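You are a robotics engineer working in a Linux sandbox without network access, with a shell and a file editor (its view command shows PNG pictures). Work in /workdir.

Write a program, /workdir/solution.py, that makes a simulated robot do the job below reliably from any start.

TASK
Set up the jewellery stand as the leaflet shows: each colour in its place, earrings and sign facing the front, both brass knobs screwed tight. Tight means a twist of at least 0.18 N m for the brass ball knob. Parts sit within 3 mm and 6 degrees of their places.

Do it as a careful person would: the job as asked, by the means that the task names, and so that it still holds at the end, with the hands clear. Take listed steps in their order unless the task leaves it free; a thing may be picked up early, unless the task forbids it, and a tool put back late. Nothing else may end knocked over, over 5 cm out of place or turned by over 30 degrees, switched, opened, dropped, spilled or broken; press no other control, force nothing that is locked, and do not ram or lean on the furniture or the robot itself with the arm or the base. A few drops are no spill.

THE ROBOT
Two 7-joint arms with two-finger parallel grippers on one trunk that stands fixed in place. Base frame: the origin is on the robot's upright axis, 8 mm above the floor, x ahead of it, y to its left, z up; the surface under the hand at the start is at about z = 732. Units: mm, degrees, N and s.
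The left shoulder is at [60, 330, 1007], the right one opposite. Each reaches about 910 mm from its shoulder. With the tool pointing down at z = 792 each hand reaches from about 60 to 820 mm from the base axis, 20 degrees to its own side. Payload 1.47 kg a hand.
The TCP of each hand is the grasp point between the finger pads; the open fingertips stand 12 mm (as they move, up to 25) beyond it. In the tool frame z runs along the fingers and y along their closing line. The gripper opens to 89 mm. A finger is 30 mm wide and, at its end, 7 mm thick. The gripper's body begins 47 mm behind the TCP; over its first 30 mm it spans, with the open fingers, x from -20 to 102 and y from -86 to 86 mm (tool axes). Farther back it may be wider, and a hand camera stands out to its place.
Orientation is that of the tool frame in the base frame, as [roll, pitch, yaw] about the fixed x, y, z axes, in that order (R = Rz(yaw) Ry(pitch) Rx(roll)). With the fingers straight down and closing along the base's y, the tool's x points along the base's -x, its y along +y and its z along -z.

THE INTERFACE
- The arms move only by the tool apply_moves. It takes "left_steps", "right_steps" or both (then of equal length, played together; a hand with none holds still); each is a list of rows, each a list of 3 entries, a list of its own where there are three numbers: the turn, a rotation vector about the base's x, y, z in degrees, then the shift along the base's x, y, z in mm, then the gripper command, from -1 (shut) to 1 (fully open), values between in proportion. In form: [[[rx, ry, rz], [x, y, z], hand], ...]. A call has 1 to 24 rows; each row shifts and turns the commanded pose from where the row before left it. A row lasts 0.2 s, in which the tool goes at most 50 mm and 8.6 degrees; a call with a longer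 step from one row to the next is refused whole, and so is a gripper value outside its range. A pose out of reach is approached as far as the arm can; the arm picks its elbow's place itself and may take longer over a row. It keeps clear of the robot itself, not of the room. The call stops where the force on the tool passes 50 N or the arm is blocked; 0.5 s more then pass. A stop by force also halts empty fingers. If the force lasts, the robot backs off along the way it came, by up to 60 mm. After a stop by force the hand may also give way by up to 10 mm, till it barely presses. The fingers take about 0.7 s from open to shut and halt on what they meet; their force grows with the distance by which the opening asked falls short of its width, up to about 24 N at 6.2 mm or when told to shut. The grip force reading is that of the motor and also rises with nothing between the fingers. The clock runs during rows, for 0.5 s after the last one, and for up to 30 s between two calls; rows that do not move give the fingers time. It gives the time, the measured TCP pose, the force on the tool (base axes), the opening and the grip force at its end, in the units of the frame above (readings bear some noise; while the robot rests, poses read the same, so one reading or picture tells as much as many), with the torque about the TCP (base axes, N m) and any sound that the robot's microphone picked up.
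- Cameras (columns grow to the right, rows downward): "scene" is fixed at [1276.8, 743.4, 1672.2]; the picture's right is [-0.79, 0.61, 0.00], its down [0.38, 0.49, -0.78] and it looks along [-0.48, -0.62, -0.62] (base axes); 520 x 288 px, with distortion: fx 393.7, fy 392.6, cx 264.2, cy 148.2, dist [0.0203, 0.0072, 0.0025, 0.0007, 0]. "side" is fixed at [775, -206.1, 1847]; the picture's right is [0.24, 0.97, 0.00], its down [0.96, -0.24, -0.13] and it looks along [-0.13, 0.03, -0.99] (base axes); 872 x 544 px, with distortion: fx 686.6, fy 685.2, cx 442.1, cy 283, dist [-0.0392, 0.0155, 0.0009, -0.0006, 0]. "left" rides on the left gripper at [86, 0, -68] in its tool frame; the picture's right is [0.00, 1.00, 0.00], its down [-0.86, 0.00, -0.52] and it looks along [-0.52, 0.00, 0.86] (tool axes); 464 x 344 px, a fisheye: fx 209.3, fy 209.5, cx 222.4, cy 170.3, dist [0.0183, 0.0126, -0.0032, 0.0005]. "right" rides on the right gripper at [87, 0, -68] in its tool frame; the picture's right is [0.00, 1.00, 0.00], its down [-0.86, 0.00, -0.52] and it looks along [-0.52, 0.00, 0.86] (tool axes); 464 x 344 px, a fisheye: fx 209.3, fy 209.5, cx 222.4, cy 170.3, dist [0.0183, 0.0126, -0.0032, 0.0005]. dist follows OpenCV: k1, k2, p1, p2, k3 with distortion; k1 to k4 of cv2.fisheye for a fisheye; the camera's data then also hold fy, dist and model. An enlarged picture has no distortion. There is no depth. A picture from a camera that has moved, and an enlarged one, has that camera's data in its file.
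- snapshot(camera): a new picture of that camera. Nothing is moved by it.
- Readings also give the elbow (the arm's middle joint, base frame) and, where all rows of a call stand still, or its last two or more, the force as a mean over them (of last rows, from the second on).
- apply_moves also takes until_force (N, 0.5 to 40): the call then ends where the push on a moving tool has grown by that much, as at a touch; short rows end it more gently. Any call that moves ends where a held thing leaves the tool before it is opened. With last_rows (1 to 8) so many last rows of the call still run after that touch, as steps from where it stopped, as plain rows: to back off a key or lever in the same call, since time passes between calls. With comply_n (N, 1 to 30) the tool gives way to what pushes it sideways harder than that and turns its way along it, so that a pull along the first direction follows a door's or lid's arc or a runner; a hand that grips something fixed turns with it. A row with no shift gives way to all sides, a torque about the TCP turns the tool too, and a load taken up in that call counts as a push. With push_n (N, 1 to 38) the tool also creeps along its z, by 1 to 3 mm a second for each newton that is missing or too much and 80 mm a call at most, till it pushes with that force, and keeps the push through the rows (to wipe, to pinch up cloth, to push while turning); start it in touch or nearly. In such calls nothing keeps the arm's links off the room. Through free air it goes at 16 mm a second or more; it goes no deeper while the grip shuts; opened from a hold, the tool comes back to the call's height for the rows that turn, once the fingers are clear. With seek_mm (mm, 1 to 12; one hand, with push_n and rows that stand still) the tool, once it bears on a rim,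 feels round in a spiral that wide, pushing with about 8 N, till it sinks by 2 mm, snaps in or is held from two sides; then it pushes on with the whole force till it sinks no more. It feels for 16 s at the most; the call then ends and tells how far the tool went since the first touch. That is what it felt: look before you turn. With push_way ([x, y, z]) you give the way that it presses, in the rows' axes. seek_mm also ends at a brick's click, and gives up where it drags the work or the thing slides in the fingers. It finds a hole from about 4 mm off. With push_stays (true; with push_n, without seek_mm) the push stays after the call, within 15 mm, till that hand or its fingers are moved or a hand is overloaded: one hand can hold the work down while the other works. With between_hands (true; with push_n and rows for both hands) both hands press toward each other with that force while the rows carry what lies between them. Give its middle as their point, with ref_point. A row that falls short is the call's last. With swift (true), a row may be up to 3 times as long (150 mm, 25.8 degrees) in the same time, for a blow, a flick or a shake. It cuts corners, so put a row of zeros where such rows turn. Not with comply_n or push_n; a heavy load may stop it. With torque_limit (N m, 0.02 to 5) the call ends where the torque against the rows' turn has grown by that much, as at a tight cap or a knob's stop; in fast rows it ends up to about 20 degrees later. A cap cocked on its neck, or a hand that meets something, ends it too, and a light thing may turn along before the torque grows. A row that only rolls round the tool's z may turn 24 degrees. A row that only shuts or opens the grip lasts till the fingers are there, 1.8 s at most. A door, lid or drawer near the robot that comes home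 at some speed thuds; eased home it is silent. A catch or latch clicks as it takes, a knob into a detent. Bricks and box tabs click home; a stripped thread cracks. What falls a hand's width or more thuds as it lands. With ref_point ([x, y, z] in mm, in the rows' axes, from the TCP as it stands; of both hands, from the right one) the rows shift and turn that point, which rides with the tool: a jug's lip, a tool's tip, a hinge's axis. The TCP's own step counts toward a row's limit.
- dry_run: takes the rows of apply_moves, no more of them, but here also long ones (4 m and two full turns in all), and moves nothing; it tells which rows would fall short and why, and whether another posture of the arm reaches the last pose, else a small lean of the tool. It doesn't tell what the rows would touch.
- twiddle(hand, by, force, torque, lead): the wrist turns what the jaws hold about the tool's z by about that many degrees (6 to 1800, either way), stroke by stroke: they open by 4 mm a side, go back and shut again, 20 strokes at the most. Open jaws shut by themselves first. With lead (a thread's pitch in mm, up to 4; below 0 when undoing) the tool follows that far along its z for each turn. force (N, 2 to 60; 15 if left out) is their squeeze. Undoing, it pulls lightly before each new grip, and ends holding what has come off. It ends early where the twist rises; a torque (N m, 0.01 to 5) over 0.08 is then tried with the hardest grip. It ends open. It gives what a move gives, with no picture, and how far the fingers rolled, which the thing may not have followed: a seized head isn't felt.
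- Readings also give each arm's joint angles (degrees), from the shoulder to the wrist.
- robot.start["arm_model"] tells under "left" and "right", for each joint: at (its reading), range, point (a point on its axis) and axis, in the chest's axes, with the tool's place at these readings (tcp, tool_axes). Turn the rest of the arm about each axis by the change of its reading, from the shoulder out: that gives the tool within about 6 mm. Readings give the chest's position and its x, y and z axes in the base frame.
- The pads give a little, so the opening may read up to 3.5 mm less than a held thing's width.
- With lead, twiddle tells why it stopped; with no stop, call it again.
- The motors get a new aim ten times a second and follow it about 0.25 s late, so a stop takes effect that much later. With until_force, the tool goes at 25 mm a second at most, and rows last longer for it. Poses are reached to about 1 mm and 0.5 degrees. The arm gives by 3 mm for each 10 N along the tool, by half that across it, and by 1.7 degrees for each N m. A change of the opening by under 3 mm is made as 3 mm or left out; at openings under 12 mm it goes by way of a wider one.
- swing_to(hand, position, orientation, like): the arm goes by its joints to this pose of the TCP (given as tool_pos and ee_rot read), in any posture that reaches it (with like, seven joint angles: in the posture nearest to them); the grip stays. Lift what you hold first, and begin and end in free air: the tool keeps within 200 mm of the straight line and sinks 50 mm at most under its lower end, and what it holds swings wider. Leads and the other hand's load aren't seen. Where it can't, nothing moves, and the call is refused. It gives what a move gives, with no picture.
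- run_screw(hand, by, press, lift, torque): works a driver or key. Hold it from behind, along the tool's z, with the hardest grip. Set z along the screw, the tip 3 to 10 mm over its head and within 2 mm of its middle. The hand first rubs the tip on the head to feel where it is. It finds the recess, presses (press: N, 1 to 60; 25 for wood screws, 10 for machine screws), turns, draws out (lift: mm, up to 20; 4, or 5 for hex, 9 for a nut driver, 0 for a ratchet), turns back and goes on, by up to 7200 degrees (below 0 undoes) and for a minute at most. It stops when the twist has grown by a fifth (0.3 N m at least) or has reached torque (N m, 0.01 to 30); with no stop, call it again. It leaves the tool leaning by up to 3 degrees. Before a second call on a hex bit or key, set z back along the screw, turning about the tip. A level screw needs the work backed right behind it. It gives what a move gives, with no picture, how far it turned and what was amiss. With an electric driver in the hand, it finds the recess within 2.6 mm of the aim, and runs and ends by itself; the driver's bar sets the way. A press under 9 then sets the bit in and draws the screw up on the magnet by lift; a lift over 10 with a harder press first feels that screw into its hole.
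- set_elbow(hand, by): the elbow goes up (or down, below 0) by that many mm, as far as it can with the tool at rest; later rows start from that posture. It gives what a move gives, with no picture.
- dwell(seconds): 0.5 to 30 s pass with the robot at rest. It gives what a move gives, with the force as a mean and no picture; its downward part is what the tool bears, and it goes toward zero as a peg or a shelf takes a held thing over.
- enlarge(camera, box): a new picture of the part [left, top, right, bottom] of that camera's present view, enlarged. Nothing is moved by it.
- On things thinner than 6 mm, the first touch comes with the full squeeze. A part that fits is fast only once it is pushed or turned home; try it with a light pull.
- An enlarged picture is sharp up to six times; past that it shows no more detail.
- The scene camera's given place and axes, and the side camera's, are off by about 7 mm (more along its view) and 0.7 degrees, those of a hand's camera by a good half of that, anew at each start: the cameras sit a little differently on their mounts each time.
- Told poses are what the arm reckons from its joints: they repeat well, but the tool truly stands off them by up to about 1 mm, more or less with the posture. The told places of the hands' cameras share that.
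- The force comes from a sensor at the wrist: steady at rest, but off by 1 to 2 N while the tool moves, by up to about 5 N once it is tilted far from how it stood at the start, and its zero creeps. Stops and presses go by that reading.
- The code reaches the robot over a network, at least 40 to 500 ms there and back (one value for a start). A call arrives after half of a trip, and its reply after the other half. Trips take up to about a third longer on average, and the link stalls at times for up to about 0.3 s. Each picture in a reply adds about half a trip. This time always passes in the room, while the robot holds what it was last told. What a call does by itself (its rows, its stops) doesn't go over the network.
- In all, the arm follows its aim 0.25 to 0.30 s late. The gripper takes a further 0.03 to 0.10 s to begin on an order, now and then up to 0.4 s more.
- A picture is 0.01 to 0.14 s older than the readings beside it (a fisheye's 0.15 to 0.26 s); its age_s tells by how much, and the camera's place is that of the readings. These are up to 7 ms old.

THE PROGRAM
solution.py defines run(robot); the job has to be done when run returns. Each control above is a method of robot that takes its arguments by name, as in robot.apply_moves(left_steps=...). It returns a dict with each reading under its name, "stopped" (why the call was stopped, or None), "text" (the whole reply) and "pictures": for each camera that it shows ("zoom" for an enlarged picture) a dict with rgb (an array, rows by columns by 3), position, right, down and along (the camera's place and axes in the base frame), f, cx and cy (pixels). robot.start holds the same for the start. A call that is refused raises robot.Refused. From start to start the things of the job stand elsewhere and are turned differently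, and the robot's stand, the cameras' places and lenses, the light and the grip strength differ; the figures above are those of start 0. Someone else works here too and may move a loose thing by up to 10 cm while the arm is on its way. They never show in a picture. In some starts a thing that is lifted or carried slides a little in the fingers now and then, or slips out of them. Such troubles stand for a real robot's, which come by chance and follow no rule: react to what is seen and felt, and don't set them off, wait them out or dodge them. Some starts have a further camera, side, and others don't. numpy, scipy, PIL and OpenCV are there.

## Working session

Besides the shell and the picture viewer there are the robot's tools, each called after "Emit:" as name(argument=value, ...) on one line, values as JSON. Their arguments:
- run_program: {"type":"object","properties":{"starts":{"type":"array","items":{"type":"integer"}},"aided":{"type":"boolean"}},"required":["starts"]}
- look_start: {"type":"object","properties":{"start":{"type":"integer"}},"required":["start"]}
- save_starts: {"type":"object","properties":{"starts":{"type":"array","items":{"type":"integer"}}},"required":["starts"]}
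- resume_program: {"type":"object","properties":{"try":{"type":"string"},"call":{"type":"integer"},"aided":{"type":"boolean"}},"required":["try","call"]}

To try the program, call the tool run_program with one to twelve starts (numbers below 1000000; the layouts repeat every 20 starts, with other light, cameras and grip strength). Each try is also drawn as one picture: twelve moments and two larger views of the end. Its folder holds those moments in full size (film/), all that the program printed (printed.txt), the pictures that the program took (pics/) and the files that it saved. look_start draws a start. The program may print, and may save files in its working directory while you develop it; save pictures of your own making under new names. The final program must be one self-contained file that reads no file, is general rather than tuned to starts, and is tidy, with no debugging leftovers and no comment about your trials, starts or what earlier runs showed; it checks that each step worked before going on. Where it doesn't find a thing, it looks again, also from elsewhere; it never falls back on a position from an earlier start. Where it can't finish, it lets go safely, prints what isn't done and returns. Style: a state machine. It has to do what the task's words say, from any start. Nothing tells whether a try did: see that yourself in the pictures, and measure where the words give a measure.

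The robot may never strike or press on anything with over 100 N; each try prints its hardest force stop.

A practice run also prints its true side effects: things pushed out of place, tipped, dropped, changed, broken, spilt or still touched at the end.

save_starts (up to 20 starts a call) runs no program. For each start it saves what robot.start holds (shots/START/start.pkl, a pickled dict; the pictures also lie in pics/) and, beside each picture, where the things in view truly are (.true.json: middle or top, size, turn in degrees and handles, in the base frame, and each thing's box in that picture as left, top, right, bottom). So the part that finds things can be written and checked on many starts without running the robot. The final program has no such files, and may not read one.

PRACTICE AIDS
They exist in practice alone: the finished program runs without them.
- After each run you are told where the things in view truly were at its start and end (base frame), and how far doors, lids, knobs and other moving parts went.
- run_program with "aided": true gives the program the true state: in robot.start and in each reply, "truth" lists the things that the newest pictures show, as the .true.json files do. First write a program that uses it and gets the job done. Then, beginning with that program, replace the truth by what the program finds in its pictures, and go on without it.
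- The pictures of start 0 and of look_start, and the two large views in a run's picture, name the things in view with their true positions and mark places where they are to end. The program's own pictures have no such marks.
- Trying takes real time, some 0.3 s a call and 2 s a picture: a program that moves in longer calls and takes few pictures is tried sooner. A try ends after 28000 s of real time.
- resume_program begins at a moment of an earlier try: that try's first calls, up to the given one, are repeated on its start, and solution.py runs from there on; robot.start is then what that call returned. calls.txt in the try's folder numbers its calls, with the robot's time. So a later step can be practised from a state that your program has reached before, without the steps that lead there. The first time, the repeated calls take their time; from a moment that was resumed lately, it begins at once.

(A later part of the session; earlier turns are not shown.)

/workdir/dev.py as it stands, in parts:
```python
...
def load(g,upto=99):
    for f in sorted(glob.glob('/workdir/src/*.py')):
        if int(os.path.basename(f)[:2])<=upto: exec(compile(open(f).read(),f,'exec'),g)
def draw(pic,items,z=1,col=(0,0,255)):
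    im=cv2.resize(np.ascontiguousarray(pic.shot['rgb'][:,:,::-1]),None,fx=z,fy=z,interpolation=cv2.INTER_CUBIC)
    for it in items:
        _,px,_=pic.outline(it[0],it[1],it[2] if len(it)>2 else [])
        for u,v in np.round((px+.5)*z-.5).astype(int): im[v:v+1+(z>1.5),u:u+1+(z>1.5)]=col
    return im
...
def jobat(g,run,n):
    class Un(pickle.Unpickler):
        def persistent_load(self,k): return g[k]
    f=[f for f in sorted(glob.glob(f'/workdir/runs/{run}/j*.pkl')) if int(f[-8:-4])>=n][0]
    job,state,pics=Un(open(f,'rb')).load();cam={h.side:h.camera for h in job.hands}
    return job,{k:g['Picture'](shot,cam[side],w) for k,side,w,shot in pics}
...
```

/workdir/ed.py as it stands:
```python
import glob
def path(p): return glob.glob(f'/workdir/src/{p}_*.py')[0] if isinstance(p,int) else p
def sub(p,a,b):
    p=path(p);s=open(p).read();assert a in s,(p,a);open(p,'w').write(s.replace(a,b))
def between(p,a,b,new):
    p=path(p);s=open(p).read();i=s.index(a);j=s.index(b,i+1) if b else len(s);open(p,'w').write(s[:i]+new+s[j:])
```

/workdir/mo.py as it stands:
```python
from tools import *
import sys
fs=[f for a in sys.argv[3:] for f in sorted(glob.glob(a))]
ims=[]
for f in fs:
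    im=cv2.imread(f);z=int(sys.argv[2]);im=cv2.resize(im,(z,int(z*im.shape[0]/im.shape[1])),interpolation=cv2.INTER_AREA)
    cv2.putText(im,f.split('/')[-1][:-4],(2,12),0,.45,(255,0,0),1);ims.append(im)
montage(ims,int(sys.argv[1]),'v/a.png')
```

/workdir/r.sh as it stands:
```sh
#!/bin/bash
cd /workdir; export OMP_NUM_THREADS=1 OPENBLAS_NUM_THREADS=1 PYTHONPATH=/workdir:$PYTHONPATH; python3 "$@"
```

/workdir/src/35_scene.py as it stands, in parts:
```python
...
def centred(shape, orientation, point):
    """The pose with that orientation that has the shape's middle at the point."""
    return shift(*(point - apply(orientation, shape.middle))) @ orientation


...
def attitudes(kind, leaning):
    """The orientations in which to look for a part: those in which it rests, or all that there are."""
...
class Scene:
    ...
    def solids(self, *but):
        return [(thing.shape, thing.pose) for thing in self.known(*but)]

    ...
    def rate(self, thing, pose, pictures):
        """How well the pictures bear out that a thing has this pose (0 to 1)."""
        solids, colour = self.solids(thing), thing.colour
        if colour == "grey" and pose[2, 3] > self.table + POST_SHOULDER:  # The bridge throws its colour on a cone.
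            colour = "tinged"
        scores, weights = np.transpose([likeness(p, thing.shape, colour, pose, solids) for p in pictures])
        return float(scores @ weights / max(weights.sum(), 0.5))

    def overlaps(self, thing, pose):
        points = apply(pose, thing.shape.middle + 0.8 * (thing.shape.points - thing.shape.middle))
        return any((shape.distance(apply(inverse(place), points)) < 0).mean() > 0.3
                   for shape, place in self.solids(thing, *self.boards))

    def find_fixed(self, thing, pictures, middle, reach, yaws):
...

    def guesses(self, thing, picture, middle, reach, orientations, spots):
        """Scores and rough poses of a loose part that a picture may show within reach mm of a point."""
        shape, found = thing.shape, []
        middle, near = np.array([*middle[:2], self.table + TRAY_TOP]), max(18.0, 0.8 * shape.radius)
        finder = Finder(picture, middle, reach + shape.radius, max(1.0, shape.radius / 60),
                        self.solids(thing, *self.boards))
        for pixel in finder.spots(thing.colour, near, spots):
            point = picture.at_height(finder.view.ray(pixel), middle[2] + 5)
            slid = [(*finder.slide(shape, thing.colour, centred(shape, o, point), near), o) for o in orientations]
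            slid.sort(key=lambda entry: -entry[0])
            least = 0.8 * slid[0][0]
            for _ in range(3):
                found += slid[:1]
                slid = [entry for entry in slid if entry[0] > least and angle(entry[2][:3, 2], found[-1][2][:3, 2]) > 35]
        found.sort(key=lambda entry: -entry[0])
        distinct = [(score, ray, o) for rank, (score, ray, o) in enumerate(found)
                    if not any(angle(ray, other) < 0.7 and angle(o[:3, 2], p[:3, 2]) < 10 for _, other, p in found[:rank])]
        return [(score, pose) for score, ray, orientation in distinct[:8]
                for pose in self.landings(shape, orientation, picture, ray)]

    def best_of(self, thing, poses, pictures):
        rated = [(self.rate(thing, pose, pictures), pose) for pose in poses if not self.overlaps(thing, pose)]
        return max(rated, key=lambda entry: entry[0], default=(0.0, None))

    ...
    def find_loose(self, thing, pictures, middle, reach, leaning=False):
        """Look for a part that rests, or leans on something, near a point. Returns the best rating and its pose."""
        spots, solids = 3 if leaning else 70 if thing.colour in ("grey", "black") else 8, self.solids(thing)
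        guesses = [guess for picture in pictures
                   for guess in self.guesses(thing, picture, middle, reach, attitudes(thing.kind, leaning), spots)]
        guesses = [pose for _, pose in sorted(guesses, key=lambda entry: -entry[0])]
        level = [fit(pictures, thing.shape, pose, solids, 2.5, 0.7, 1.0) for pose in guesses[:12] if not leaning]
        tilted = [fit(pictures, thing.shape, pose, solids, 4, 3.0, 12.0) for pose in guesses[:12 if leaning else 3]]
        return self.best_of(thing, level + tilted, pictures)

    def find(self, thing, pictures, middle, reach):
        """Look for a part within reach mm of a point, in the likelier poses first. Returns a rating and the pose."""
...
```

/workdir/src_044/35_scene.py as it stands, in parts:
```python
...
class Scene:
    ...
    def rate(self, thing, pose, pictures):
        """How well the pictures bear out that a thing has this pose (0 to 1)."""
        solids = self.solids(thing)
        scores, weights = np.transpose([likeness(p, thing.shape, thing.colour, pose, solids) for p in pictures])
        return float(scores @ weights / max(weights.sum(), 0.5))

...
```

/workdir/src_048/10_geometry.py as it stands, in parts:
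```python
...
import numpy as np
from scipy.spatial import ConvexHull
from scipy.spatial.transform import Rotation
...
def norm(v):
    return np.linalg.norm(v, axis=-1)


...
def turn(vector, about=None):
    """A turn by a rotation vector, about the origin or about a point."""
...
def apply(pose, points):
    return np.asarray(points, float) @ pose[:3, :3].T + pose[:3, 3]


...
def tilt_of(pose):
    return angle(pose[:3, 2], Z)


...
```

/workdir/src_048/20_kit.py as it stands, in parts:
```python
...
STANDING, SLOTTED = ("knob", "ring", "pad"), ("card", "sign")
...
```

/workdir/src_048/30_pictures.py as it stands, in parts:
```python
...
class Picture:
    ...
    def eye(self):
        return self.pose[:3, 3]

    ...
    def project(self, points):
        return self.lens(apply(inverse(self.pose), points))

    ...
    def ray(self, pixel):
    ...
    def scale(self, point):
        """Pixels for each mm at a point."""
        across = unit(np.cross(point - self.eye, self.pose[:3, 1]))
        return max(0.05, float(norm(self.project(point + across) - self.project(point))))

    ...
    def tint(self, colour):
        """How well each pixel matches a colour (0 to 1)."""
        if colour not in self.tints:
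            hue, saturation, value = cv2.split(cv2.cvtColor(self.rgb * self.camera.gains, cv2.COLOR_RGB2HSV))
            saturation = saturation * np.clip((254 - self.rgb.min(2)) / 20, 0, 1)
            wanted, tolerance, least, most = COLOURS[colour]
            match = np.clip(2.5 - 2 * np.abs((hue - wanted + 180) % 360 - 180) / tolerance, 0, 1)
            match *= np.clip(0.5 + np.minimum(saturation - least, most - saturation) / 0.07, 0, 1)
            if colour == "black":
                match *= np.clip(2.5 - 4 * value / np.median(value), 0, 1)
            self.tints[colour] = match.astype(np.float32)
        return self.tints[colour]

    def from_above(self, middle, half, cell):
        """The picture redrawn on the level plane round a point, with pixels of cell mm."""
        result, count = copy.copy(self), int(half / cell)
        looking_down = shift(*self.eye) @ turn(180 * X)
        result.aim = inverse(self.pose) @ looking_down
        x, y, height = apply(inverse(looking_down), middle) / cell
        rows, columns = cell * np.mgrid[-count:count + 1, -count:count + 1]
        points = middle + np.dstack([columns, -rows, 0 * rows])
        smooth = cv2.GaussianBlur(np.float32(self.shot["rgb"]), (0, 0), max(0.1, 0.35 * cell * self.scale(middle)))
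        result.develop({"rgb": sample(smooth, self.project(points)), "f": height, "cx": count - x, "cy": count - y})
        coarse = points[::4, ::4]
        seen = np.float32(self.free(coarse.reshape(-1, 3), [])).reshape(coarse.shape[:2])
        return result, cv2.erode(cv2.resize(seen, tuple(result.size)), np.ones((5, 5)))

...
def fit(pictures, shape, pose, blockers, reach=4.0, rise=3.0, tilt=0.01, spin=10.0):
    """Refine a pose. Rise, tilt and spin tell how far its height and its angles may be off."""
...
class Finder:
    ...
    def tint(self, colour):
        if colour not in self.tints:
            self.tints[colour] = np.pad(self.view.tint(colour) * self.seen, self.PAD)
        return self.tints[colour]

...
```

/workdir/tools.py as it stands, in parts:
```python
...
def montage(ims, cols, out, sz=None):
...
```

View /workdir/v/a.png

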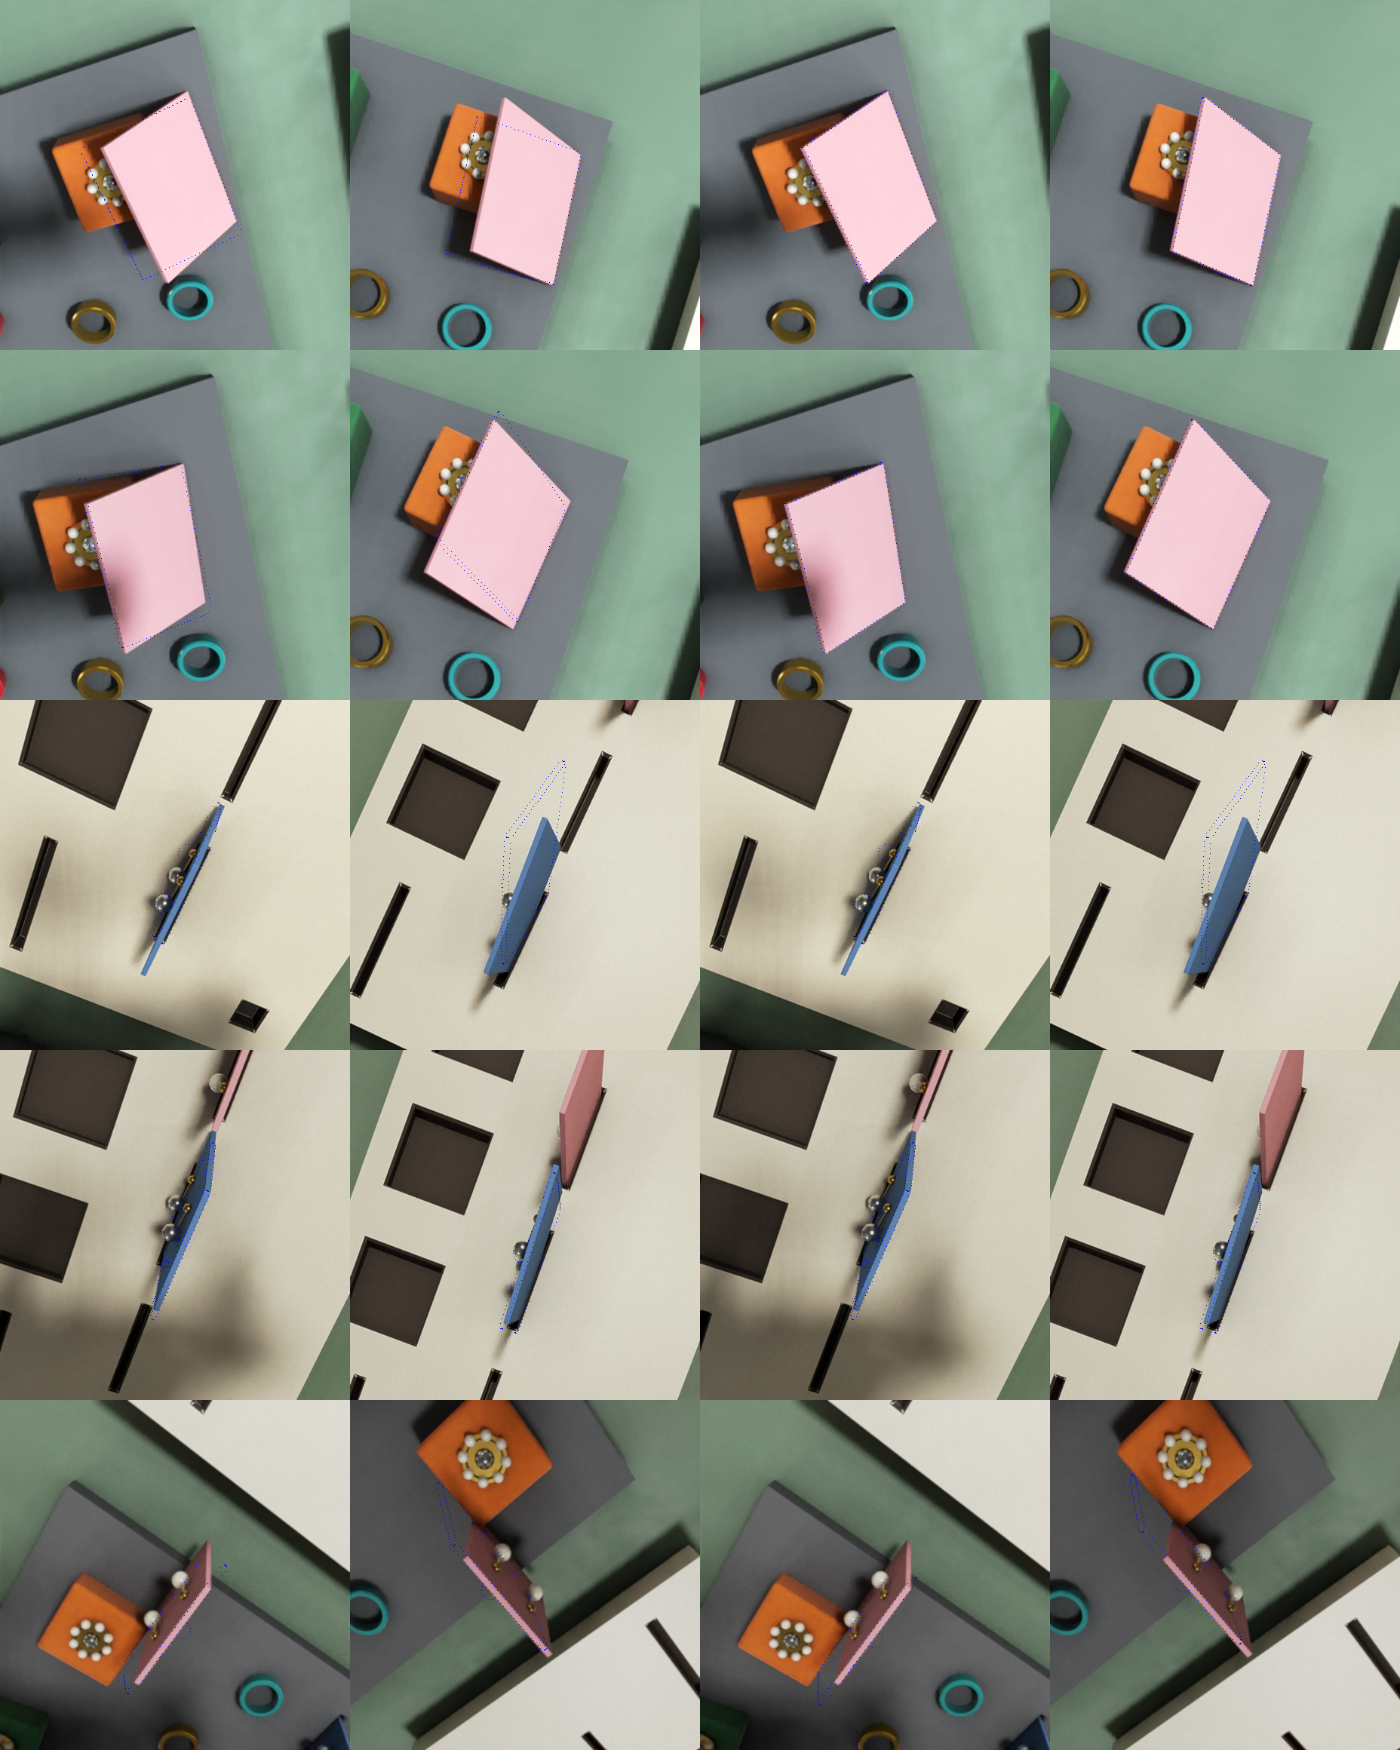

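```bash
cd /workdir; cp -r src src_049; cat > /tmp/e.py <<'E'
from ed import *
sub(10,"from scipy.spatial import","from scipy.optimize import minimize\nfrom scipy.spatial import")
sub(30,'''    def from_above(self''','''    def patch(self, colour, point, radius):
        """The convex outline of the patch of a colour that covers most of what is within a radius of a point."""
        labels = cv2.connectedComponents(np.uint8(cv2.blur(self.tint(colour), (3, 3)) > 0.5))[1]
        near = norm(np.dstack(np.indices(labels.shape)[::-1]) - self.project(point)) < radius * self.scale(point)
        label = np.bincount(labels[near & (labels > 0)], minlength=1).argmax()
        return cv2.convexHull(np.float32(np.argwhere(labels == label)[:, ::-1])) if label else None

    def from_above(self''')
sub(35,'''    def best_of(self''','''    def patch_guesses(self, thing, pictures, middle):
        """Rough poses in which a part near a point covers just the patch of its colour in all the pictures."""
        shape, found = thing.shape, []
        patches = [picture.patch(thing.colour, middle, shape.radius) for picture in pictures]
        if any(patch is None or cv2.contourArea(patch) < 30 for patch in patches):
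            return []
        rays = [picture.ray(cv2.minEnclosingCircle(patch)[0]) for picture, patch in zip(pictures, patches)]
        across = [np.eye(3) - np.outer(ray, ray) for ray in rays]
        point = np.linalg.pinv(sum(across)) @ sum(matrix @ picture.eye for matrix, picture in zip(across, pictures))

        def pose_of(values, orientation):
            return centred(shape, turn(2 * values[3:]) @ orientation, point + values[:3])

        def misfit(*guess):
            corners = apply(pose_of(*guess), shape.corners[0] if len(shape.trim) else shape.cloud)
            hulls = [cv2.convexHull(np.float32(picture.project(corners))) for picture in pictures]
            return sum(cv2.contourArea(hull) - 2 * cv2.intersectConvexConvex(hull, patch)[0]
                       for hull, patch in zip(hulls, patches))

        for orientation in sorted(attitudes(thing.kind, True), key=functools.partial(misfit, np.zeros(6)))[:10]:
            values = minimize(misfit, np.zeros(6), (orientation,), "Nelder-Mead",
                              options={"initial_simplex": 4 * np.eye(7, 6), "maxfev": 250}).x
            found.append(pose_of(values, orientation))
        return found

    def best_of(self''')
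E
PYTHONPATH=. python3 /tmp/e.py
cat > m57.py <<'E'
from dev import *
load(globals())
ims=[]
for a in sys.argv[1:]:
    run,n=a.split('@');job,pics=jobat(globals(),run,int(n));t=job.part;pics=list(pics.values())[-2:];sc=job.scene;m=t.middle
    t0=time.time();G=sc.patch_guesses(t,pics,m);s,p=sc.best_of(t,[fit(pics,t.shape,g,sc.solids(t),4,3,12) for g in G],pics)
    if p is None: print(a,'none');continue
    print(a,round(s,2),apply(p,t.shape.middle),tilt_of(p),p[2,0],'now',round(sc.rate(t,t.pose,pics),2),'%.0fs'%(time.time()-t0))
    for q in pics:
        im=draw(q,[(t.shape,p)],col=(0,0,255));cv2.polylines(im,[np.int32(q.patch(t.colour,m,t.shape.radius))],1,(0,255,0));ims.append(cv2.resize(im,(300,300),interpolation=cv2.INTER_AREA))
montage(ims,6,'v/a.png')
E
./r.sh m57.py 049_start103@78 049_start101@135 049_start101@155 049_start110@82 049_start110@108 049_start103@189 049_start105@491 049_start100@414 049_start101@355 049_start107@309 049_start103@326 049_start110@371
```

```text
049_start103@78 0.79 [705.98 272.86 777.82] 89.98604397769468 -0.7182547154102887 now 0.53 1s
049_start101@135 0.8 [697.81 110.21 788.11] 73.83573161399472 -0.1099177816362217 now 0.44 1s
049_start101@155 0.82 [708.87  38.24 788.38] 73.49344858610735 -0.005173325077452869 now 0.51 1s
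049_start110@82 0.47 [677.44 171.39 784.91] 107.71883865702205 -0.08611178754978703 now 0.44 1s
049_start110@108 0.85 [ 667.   -107.73  780.58] 104.71090370721092 -0.011478617770587911 now 0.86 1s
049_start103@189 0.72 [623.2  185.1  784.62] 58.56922899270294 0.0006360614469424963 now 0.7 1s
049_start105@491 0.13 [713.53 126.21 803.  ] 89.93736236734406 -0.9964256282945531 now 0.57 1s
049_start100@414 0.42 [722.07 -66.63 754.03] 86.34518071534035 0.9524788950217549 now 0.38 1s
049_start101@355 0.42 [762.41  92.26 758.86] 101.74304781117375 -0.7648539275227252 now 0.5 1s
049_start107@309 0.42 [689.85 275.45 741.97] 55.17610926148106 -0.6784412599900232 now 0.46 1s
049_start103@326 0.09 [665.32 424.7  780.49] 116.10108386876735 -0.8804367842681369 now 0.39 1s
049_start110@371 0.12 [748.04 168.7  793.09] 72.88234328022243 -0.8694671715593634 now 0.78 1s
```

View /workdir/v/a.png

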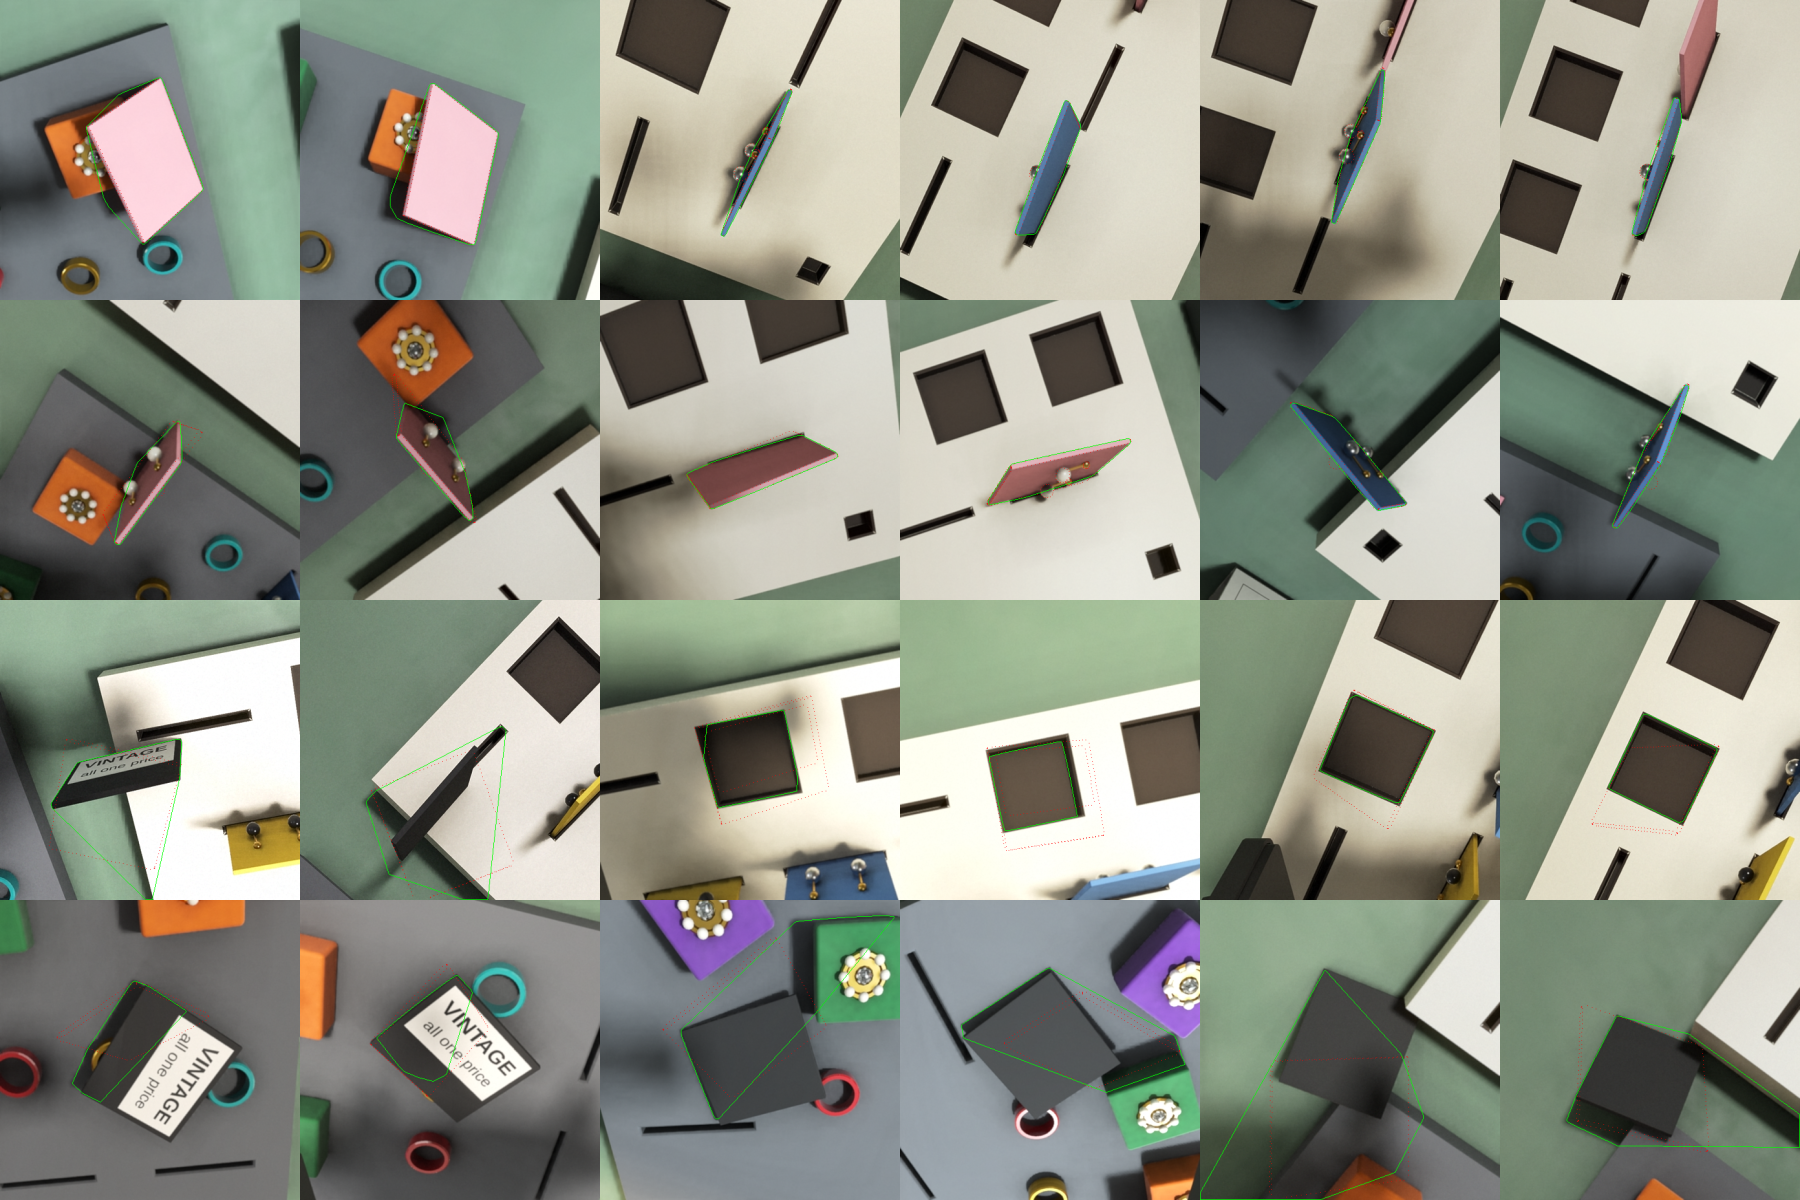

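```bash
cd /workdir; python3 mo.py 6 300 'runs/049_start100/o03[45]*' 'runs/049_start101/o029[7-9]*' 'runs/049_start101/o03[01]*' 
```

```text
(no output)
```

View /workdir/v/a.png

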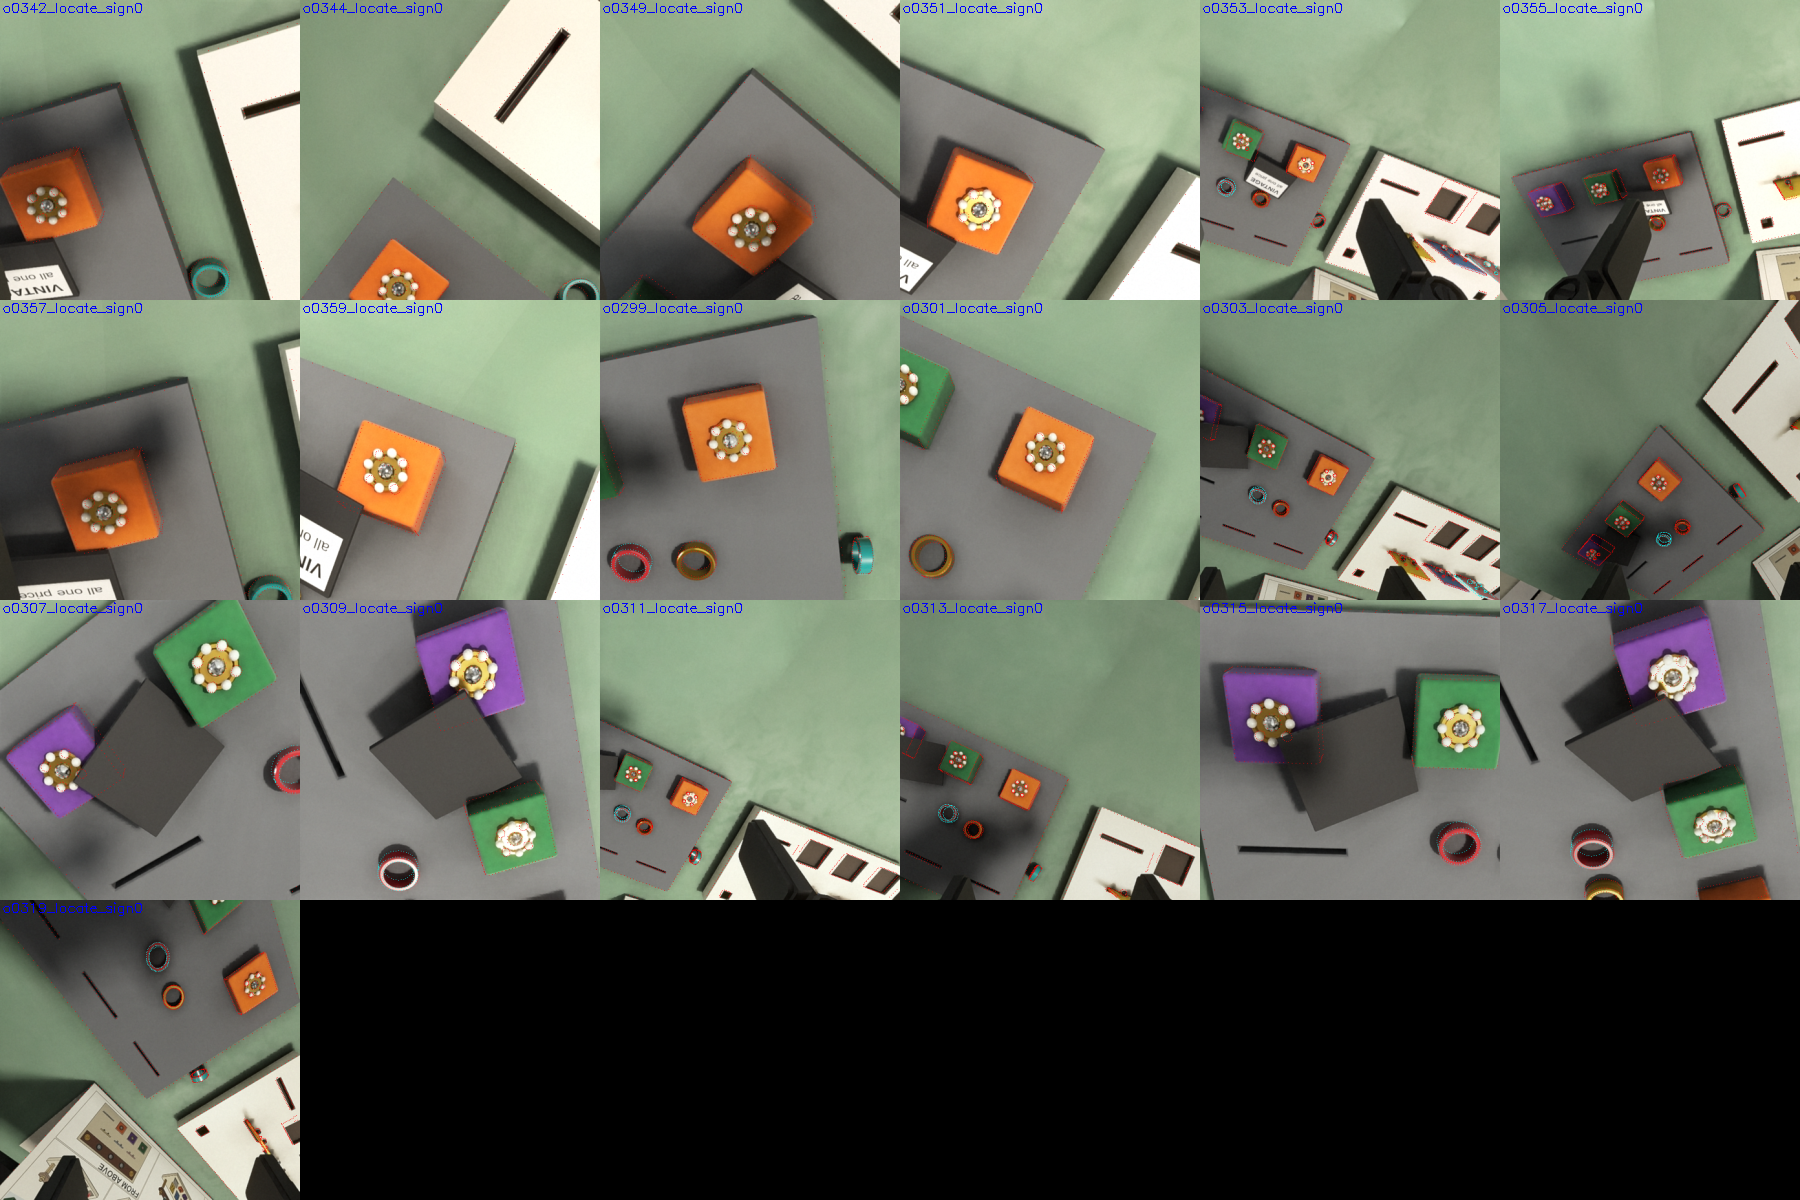

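```bash
cd /workdir; cat > /tmp/e.py <<'E'
from ed import *
sub(30,"np.clip(2.5 - 4 * value / np.median(value), 0, 1)","np.clip(BL[0] - BL[1] * value / np.median(value), 0, 1)")
sub(35,'''                        self.solids(thing, *self.boards))
        for pixel''','''                        self.solids(thing, *self.boards, *self.parts * leaning))
        for pixel''')
E
PYTHONPATH=. python3 /tmp/e.py
cat > m58.py <<'E'
from dev import *
load(globals())
BL=eval(sys.argv[1]);ims=[]
for run,n,ks,wide in [('049_start100',407,(353,355),1),('049_start101',348,(303,305),1),('049_start101',348,(307,309),0),('049_start101',348,(315,317),0),('049_start107',309,(),0),('049_start103',326,(),0),('049_start110',371,(),0),('049_start100',414,(),0),('049_start101',355,(),0),('049_start105',491,(),0)]:
    job,pics=jobat(globals(),run,n);t=job.part;pics=[pics[k] for k in ks] or list(pics.values())[-2:];sc=job.scene
    for p in pics: p.tints={}
    rays=[p.ray(p.size/2) for p in pics];A=[np.eye(3)-np.outer(r,r) for r in rays];m=np.linalg.solve(sum(A),sum(a@p.eye for a,p in zip(A,pics)))
    t.pose=None;t0=time.time();s,p=sc.find(t,pics,m,150 if wide else 25)
    print(BL,run,n,ks,round(s,2),apply(p,t.shape.middle),round(tilt_of(p)),'%.0fs'%(time.time()-t0),flush=True)
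    ims+=[cv2.resize(draw(q,[(t.shape,p)],z=2),(300,300),interpolation=cv2.INTER_AREA) for q in pics]
montage(ims,6,'v/%s.png'%sys.argv[2])
E
./r.sh m58.py "(2.5,4)" b > o0.txt & ./r.sh m58.py "(4.5,5)" a; wait; cat o0.txt
```

```text
Traceback (most recent call last):
  File "/workdir/m58.py", line 8, in <module>
    t.pose=None;t0=time.time();s,p=sc.find(t,pics,m,150 if wide else 25)
                                   ~~~~~~~^^^^^^^^^^^^^^^^^^^^^^^^^^^^^^
  File "/workdir/src/35_scene.py", line 303, in find
    score, pose = self.find_loose(thing, pictures, middle, reach, leaning)
                  ~~~~~~~~~~~~~~~^^^^^^^^^^^^^^^^^^^^^^^^^^^^^^^^^^^^^^^^^
  File "/workdir/src/35_scene.py", line 291, in find_loose
    for guess in self.guesses(thing, picture, middle, reach, attitudes(thing.kind, leaning), spots)]
                 ~~~~~~~~~~~~^^^^^^^^^^^^^^^^^^^^^^^^^^^^^^^^^^^^^^^^^^^^^^^^^^^^^^^^^^^^^^^^^^^^^^
  File "/workdir/src/35_scene.py", line 200, in guesses
    self.solids(thing, *self.boards, *self.parts * leaning))
                                                   ^^^^^^^
NameError: name 'leaning' is not defined. Did you mean: 'heading'?
Traceback (most recent call last):
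  File "/workdir/m58.py", line 8, in <module>
    t.pose=None;t0=time.time();s,p=sc.find(t,pics,m,150 if wide else 25)
                                   ~~~~~~~^^^^^^^^^^^^^^^^^^^^^^^^^^^^^^
  File "/workdir/src/35_scene.py", line 303, in find
    score, pose = self.find_loose(thing, pictures, middle, reach, leaning)
                  ~~~~~~~~~~~~~~~^^^^^^^^^^^^^^^^^^^^^^^^^^^^^^^^^^^^^^^^^
  File "/workdir/src/35_scene.py", line 291, in find_loose
    for guess in self.guesses(thing, picture, middle, reach, attitudes(thing.kind, leaning), spots)]
                 ~~~~~~~~~~~~^^^^^^^^^^^^^^^^^^^^^^^^^^^^^^^^^^^^^^^^^^^^^^^^^^^^^^^^^^^^^^^^^^^^^^
  File "/workdir/src/35_scene.py", line 200, in guesses
    self.solids(thing, *self.boards, *self.parts * leaning))
                                                   ^^^^^^^
NameError: name 'leaning' is not defined. Did you mean: 'heading'?
```

View /workdir/v/a.png

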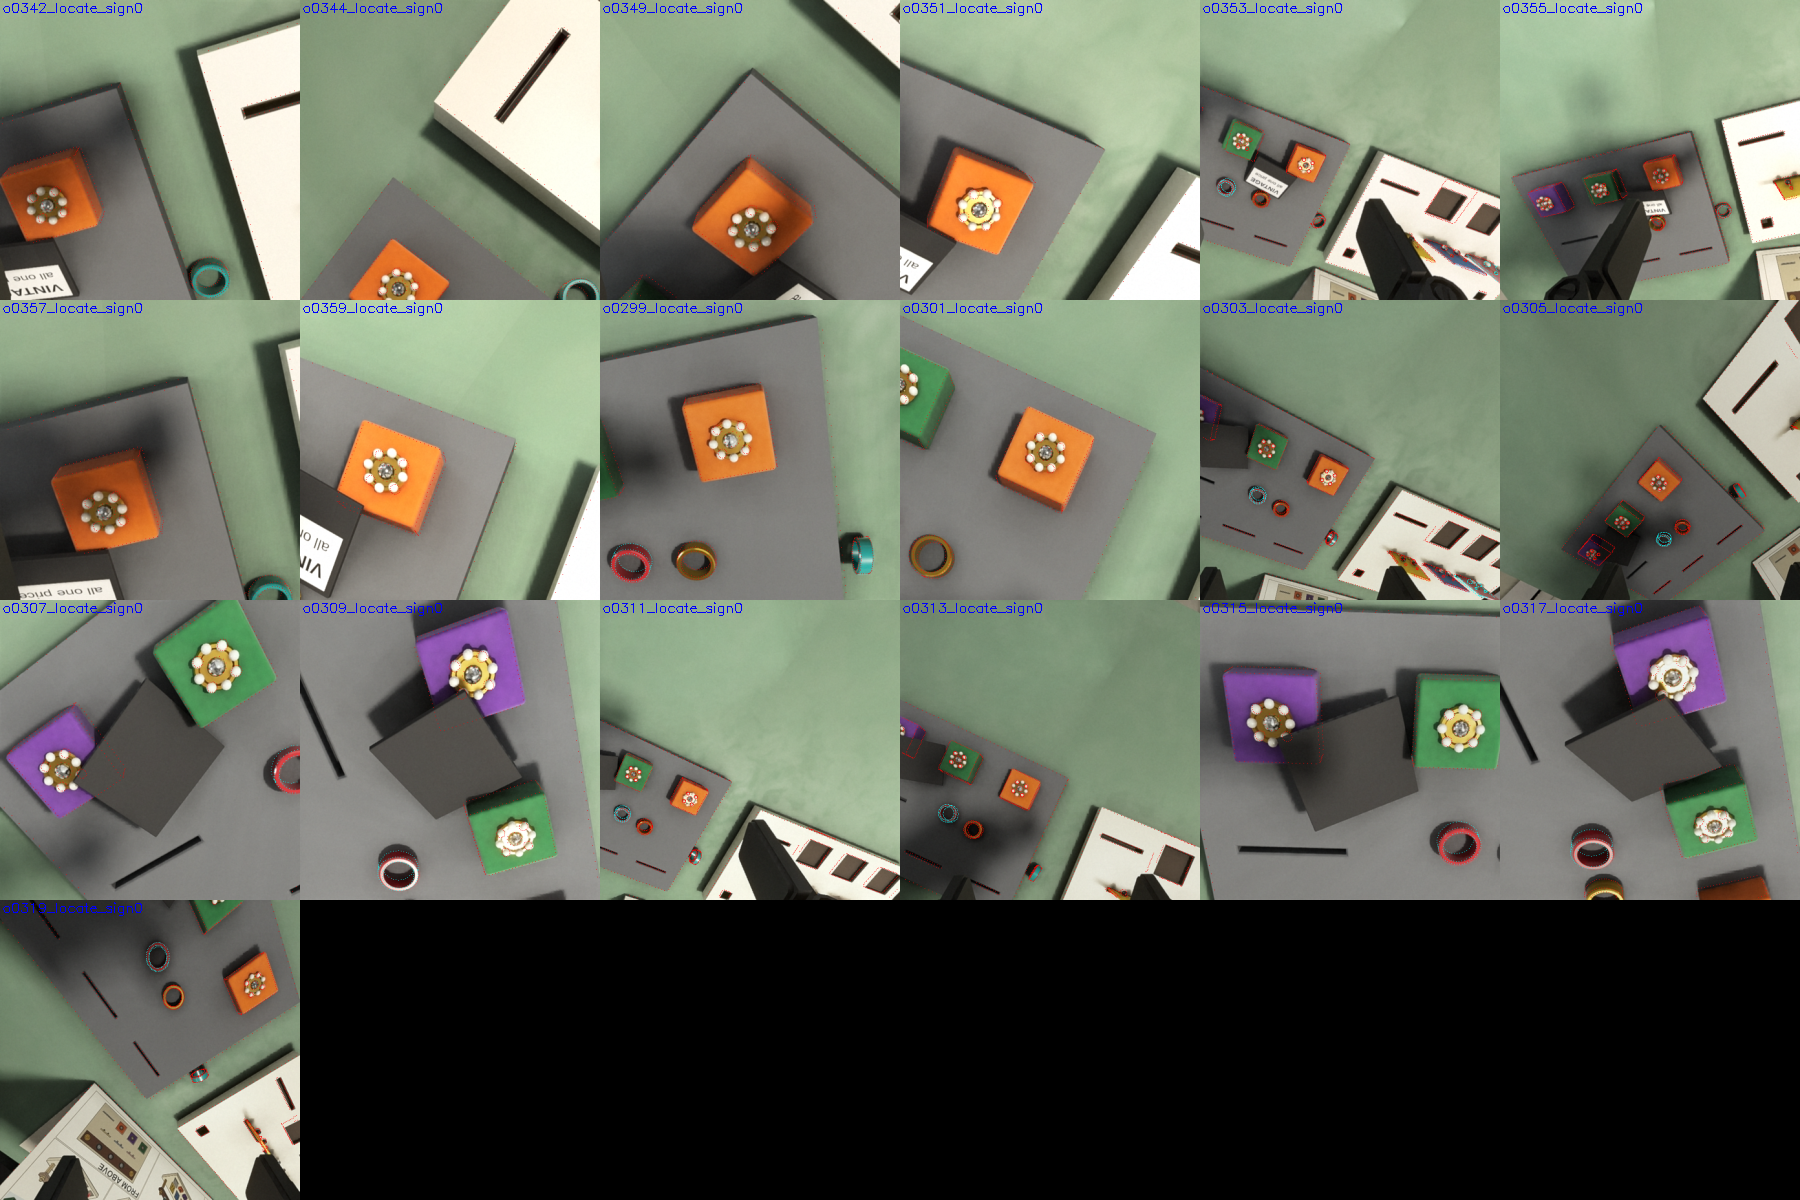

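```bash
cd /workdir; cat > /tmp/e.py <<'E'
from ed import *
sub(35,"def guesses(self, thing, picture, middle, reach, orientations, spots):","def guesses(self, thing, picture, middle, reach, leaning):")
sub(35,'''        shape, found = thing.shape, []
        middle, near =''','''        shape, orientations, found = thing.shape, attitudes(thing.kind, leaning), []
        spots = 3 if leaning else 70 if thing.colour in ("grey", "black") else 8
        beneath = self.parts * (leaning and thing.kind in SLOTTED)
        middle, near =''')
sub(35,"*self.parts * leaning))","*beneath))")
between(35,'''        spots, solids = 3 if leaning''','''        guesses = [pose for _, pose''','''        solids = self.solids(thing)
        guesses = [guess for picture in pictures for guess in self.guesses(thing, picture, middle, reach, leaning)]
''')
sub(35,'''        tilted = [fit(pictures, thing.shape, pose, solids, 4, 3.0, 12.0) for pose in guesses[:12 if leaning else 3]]
''','''        guesses = guesses[:12] + self.patch_guesses(thing, pictures, middle) if leaning else guesses[:3]
        tilted = [fit(pictures, thing.shape, pose, solids, near, 0.75 * near, 12.0)
                  for pose in guesses for near in (4, 10)[:1 + (thing.kind in SLOTTED)]]
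''')
E
PYTHONPATH=. python3 /tmp/e.py
./r.sh m58.py "(2.5,4)" b > o0.txt & ./r.sh m58.py "(4.5,5)" a; wait; cat o0.txt
```

```text
(4.5, 5) 049_start100 407 (353, 355) 0.72 [736.78 128.51 749.79] 83 24s
(4.5, 5) 049_start101 348 (303, 305) 0.67 [693.22 440.69 774.24] 80 27s
(4.5, 5) 049_start101 348 (307, 309) 0.66 [693.8  440.91 774.83] 99 20s
(4.5, 5) 049_start101 348 (315, 317) 0.64 [694.23 441.12 775.02] 100 5s
(4.5, 5) 049_start107 309 () 0.57 [678.98 269.19 768.06] 93 21s
(4.5, 5) 049_start103 326 () 0.73 [643.25 420.11 766.32] 85 5s
(4.5, 5) 049_start110 371 () 0.78 [759.08 153.93 749.11] 90 5s
(4.5, 5) 049_start100 414 () 0.6 [727.73 -53.04 748.73] 118 20s
(4.5, 5) 049_start101 355 () 0.55 [769.47  81.44 766.3 ] 89 20s
(4.5, 5) 049_start105 491 () 0.58 [728.79 116.7  792.19] 168 19s
(2.5, 4) 049_start100 407 (353, 355) 0.53 [742.92 153.22 904.91] 31 35s
(2.5, 4) 049_start101 348 (303, 305) 0.67 [693.22 440.69 774.24] 80 18s
(2.5, 4) 049_start101 348 (307, 309) 0.5 [723.36 442.03 776.83] 4 17s
(2.5, 4) 049_start101 348 (315, 317) 0.39 [723.16 450.79 796.07] 132 19s
(2.5, 4) 049_start107 309 () 0.57 [684.42 268.31 750.14] 77 17s
(2.5, 4) 049_start103 326 () 0.59 [643.12 420.08 765.82] 85 18s
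(2.5, 4) 049_start110 371 () 0.78 [759.08 153.93 749.11] 90 4s
(2.5, 4) 049_start100 414 () 0.58 [735.   -54.21 758.32] 87 19s
(2.5, 4) 049_start101 355 () 0.5 [769.47  81.44 766.3 ] 89 20s
(2.5, 4) 049_start105 491 () 0.69 [724.35 118.86 787.87] 179 21s
```

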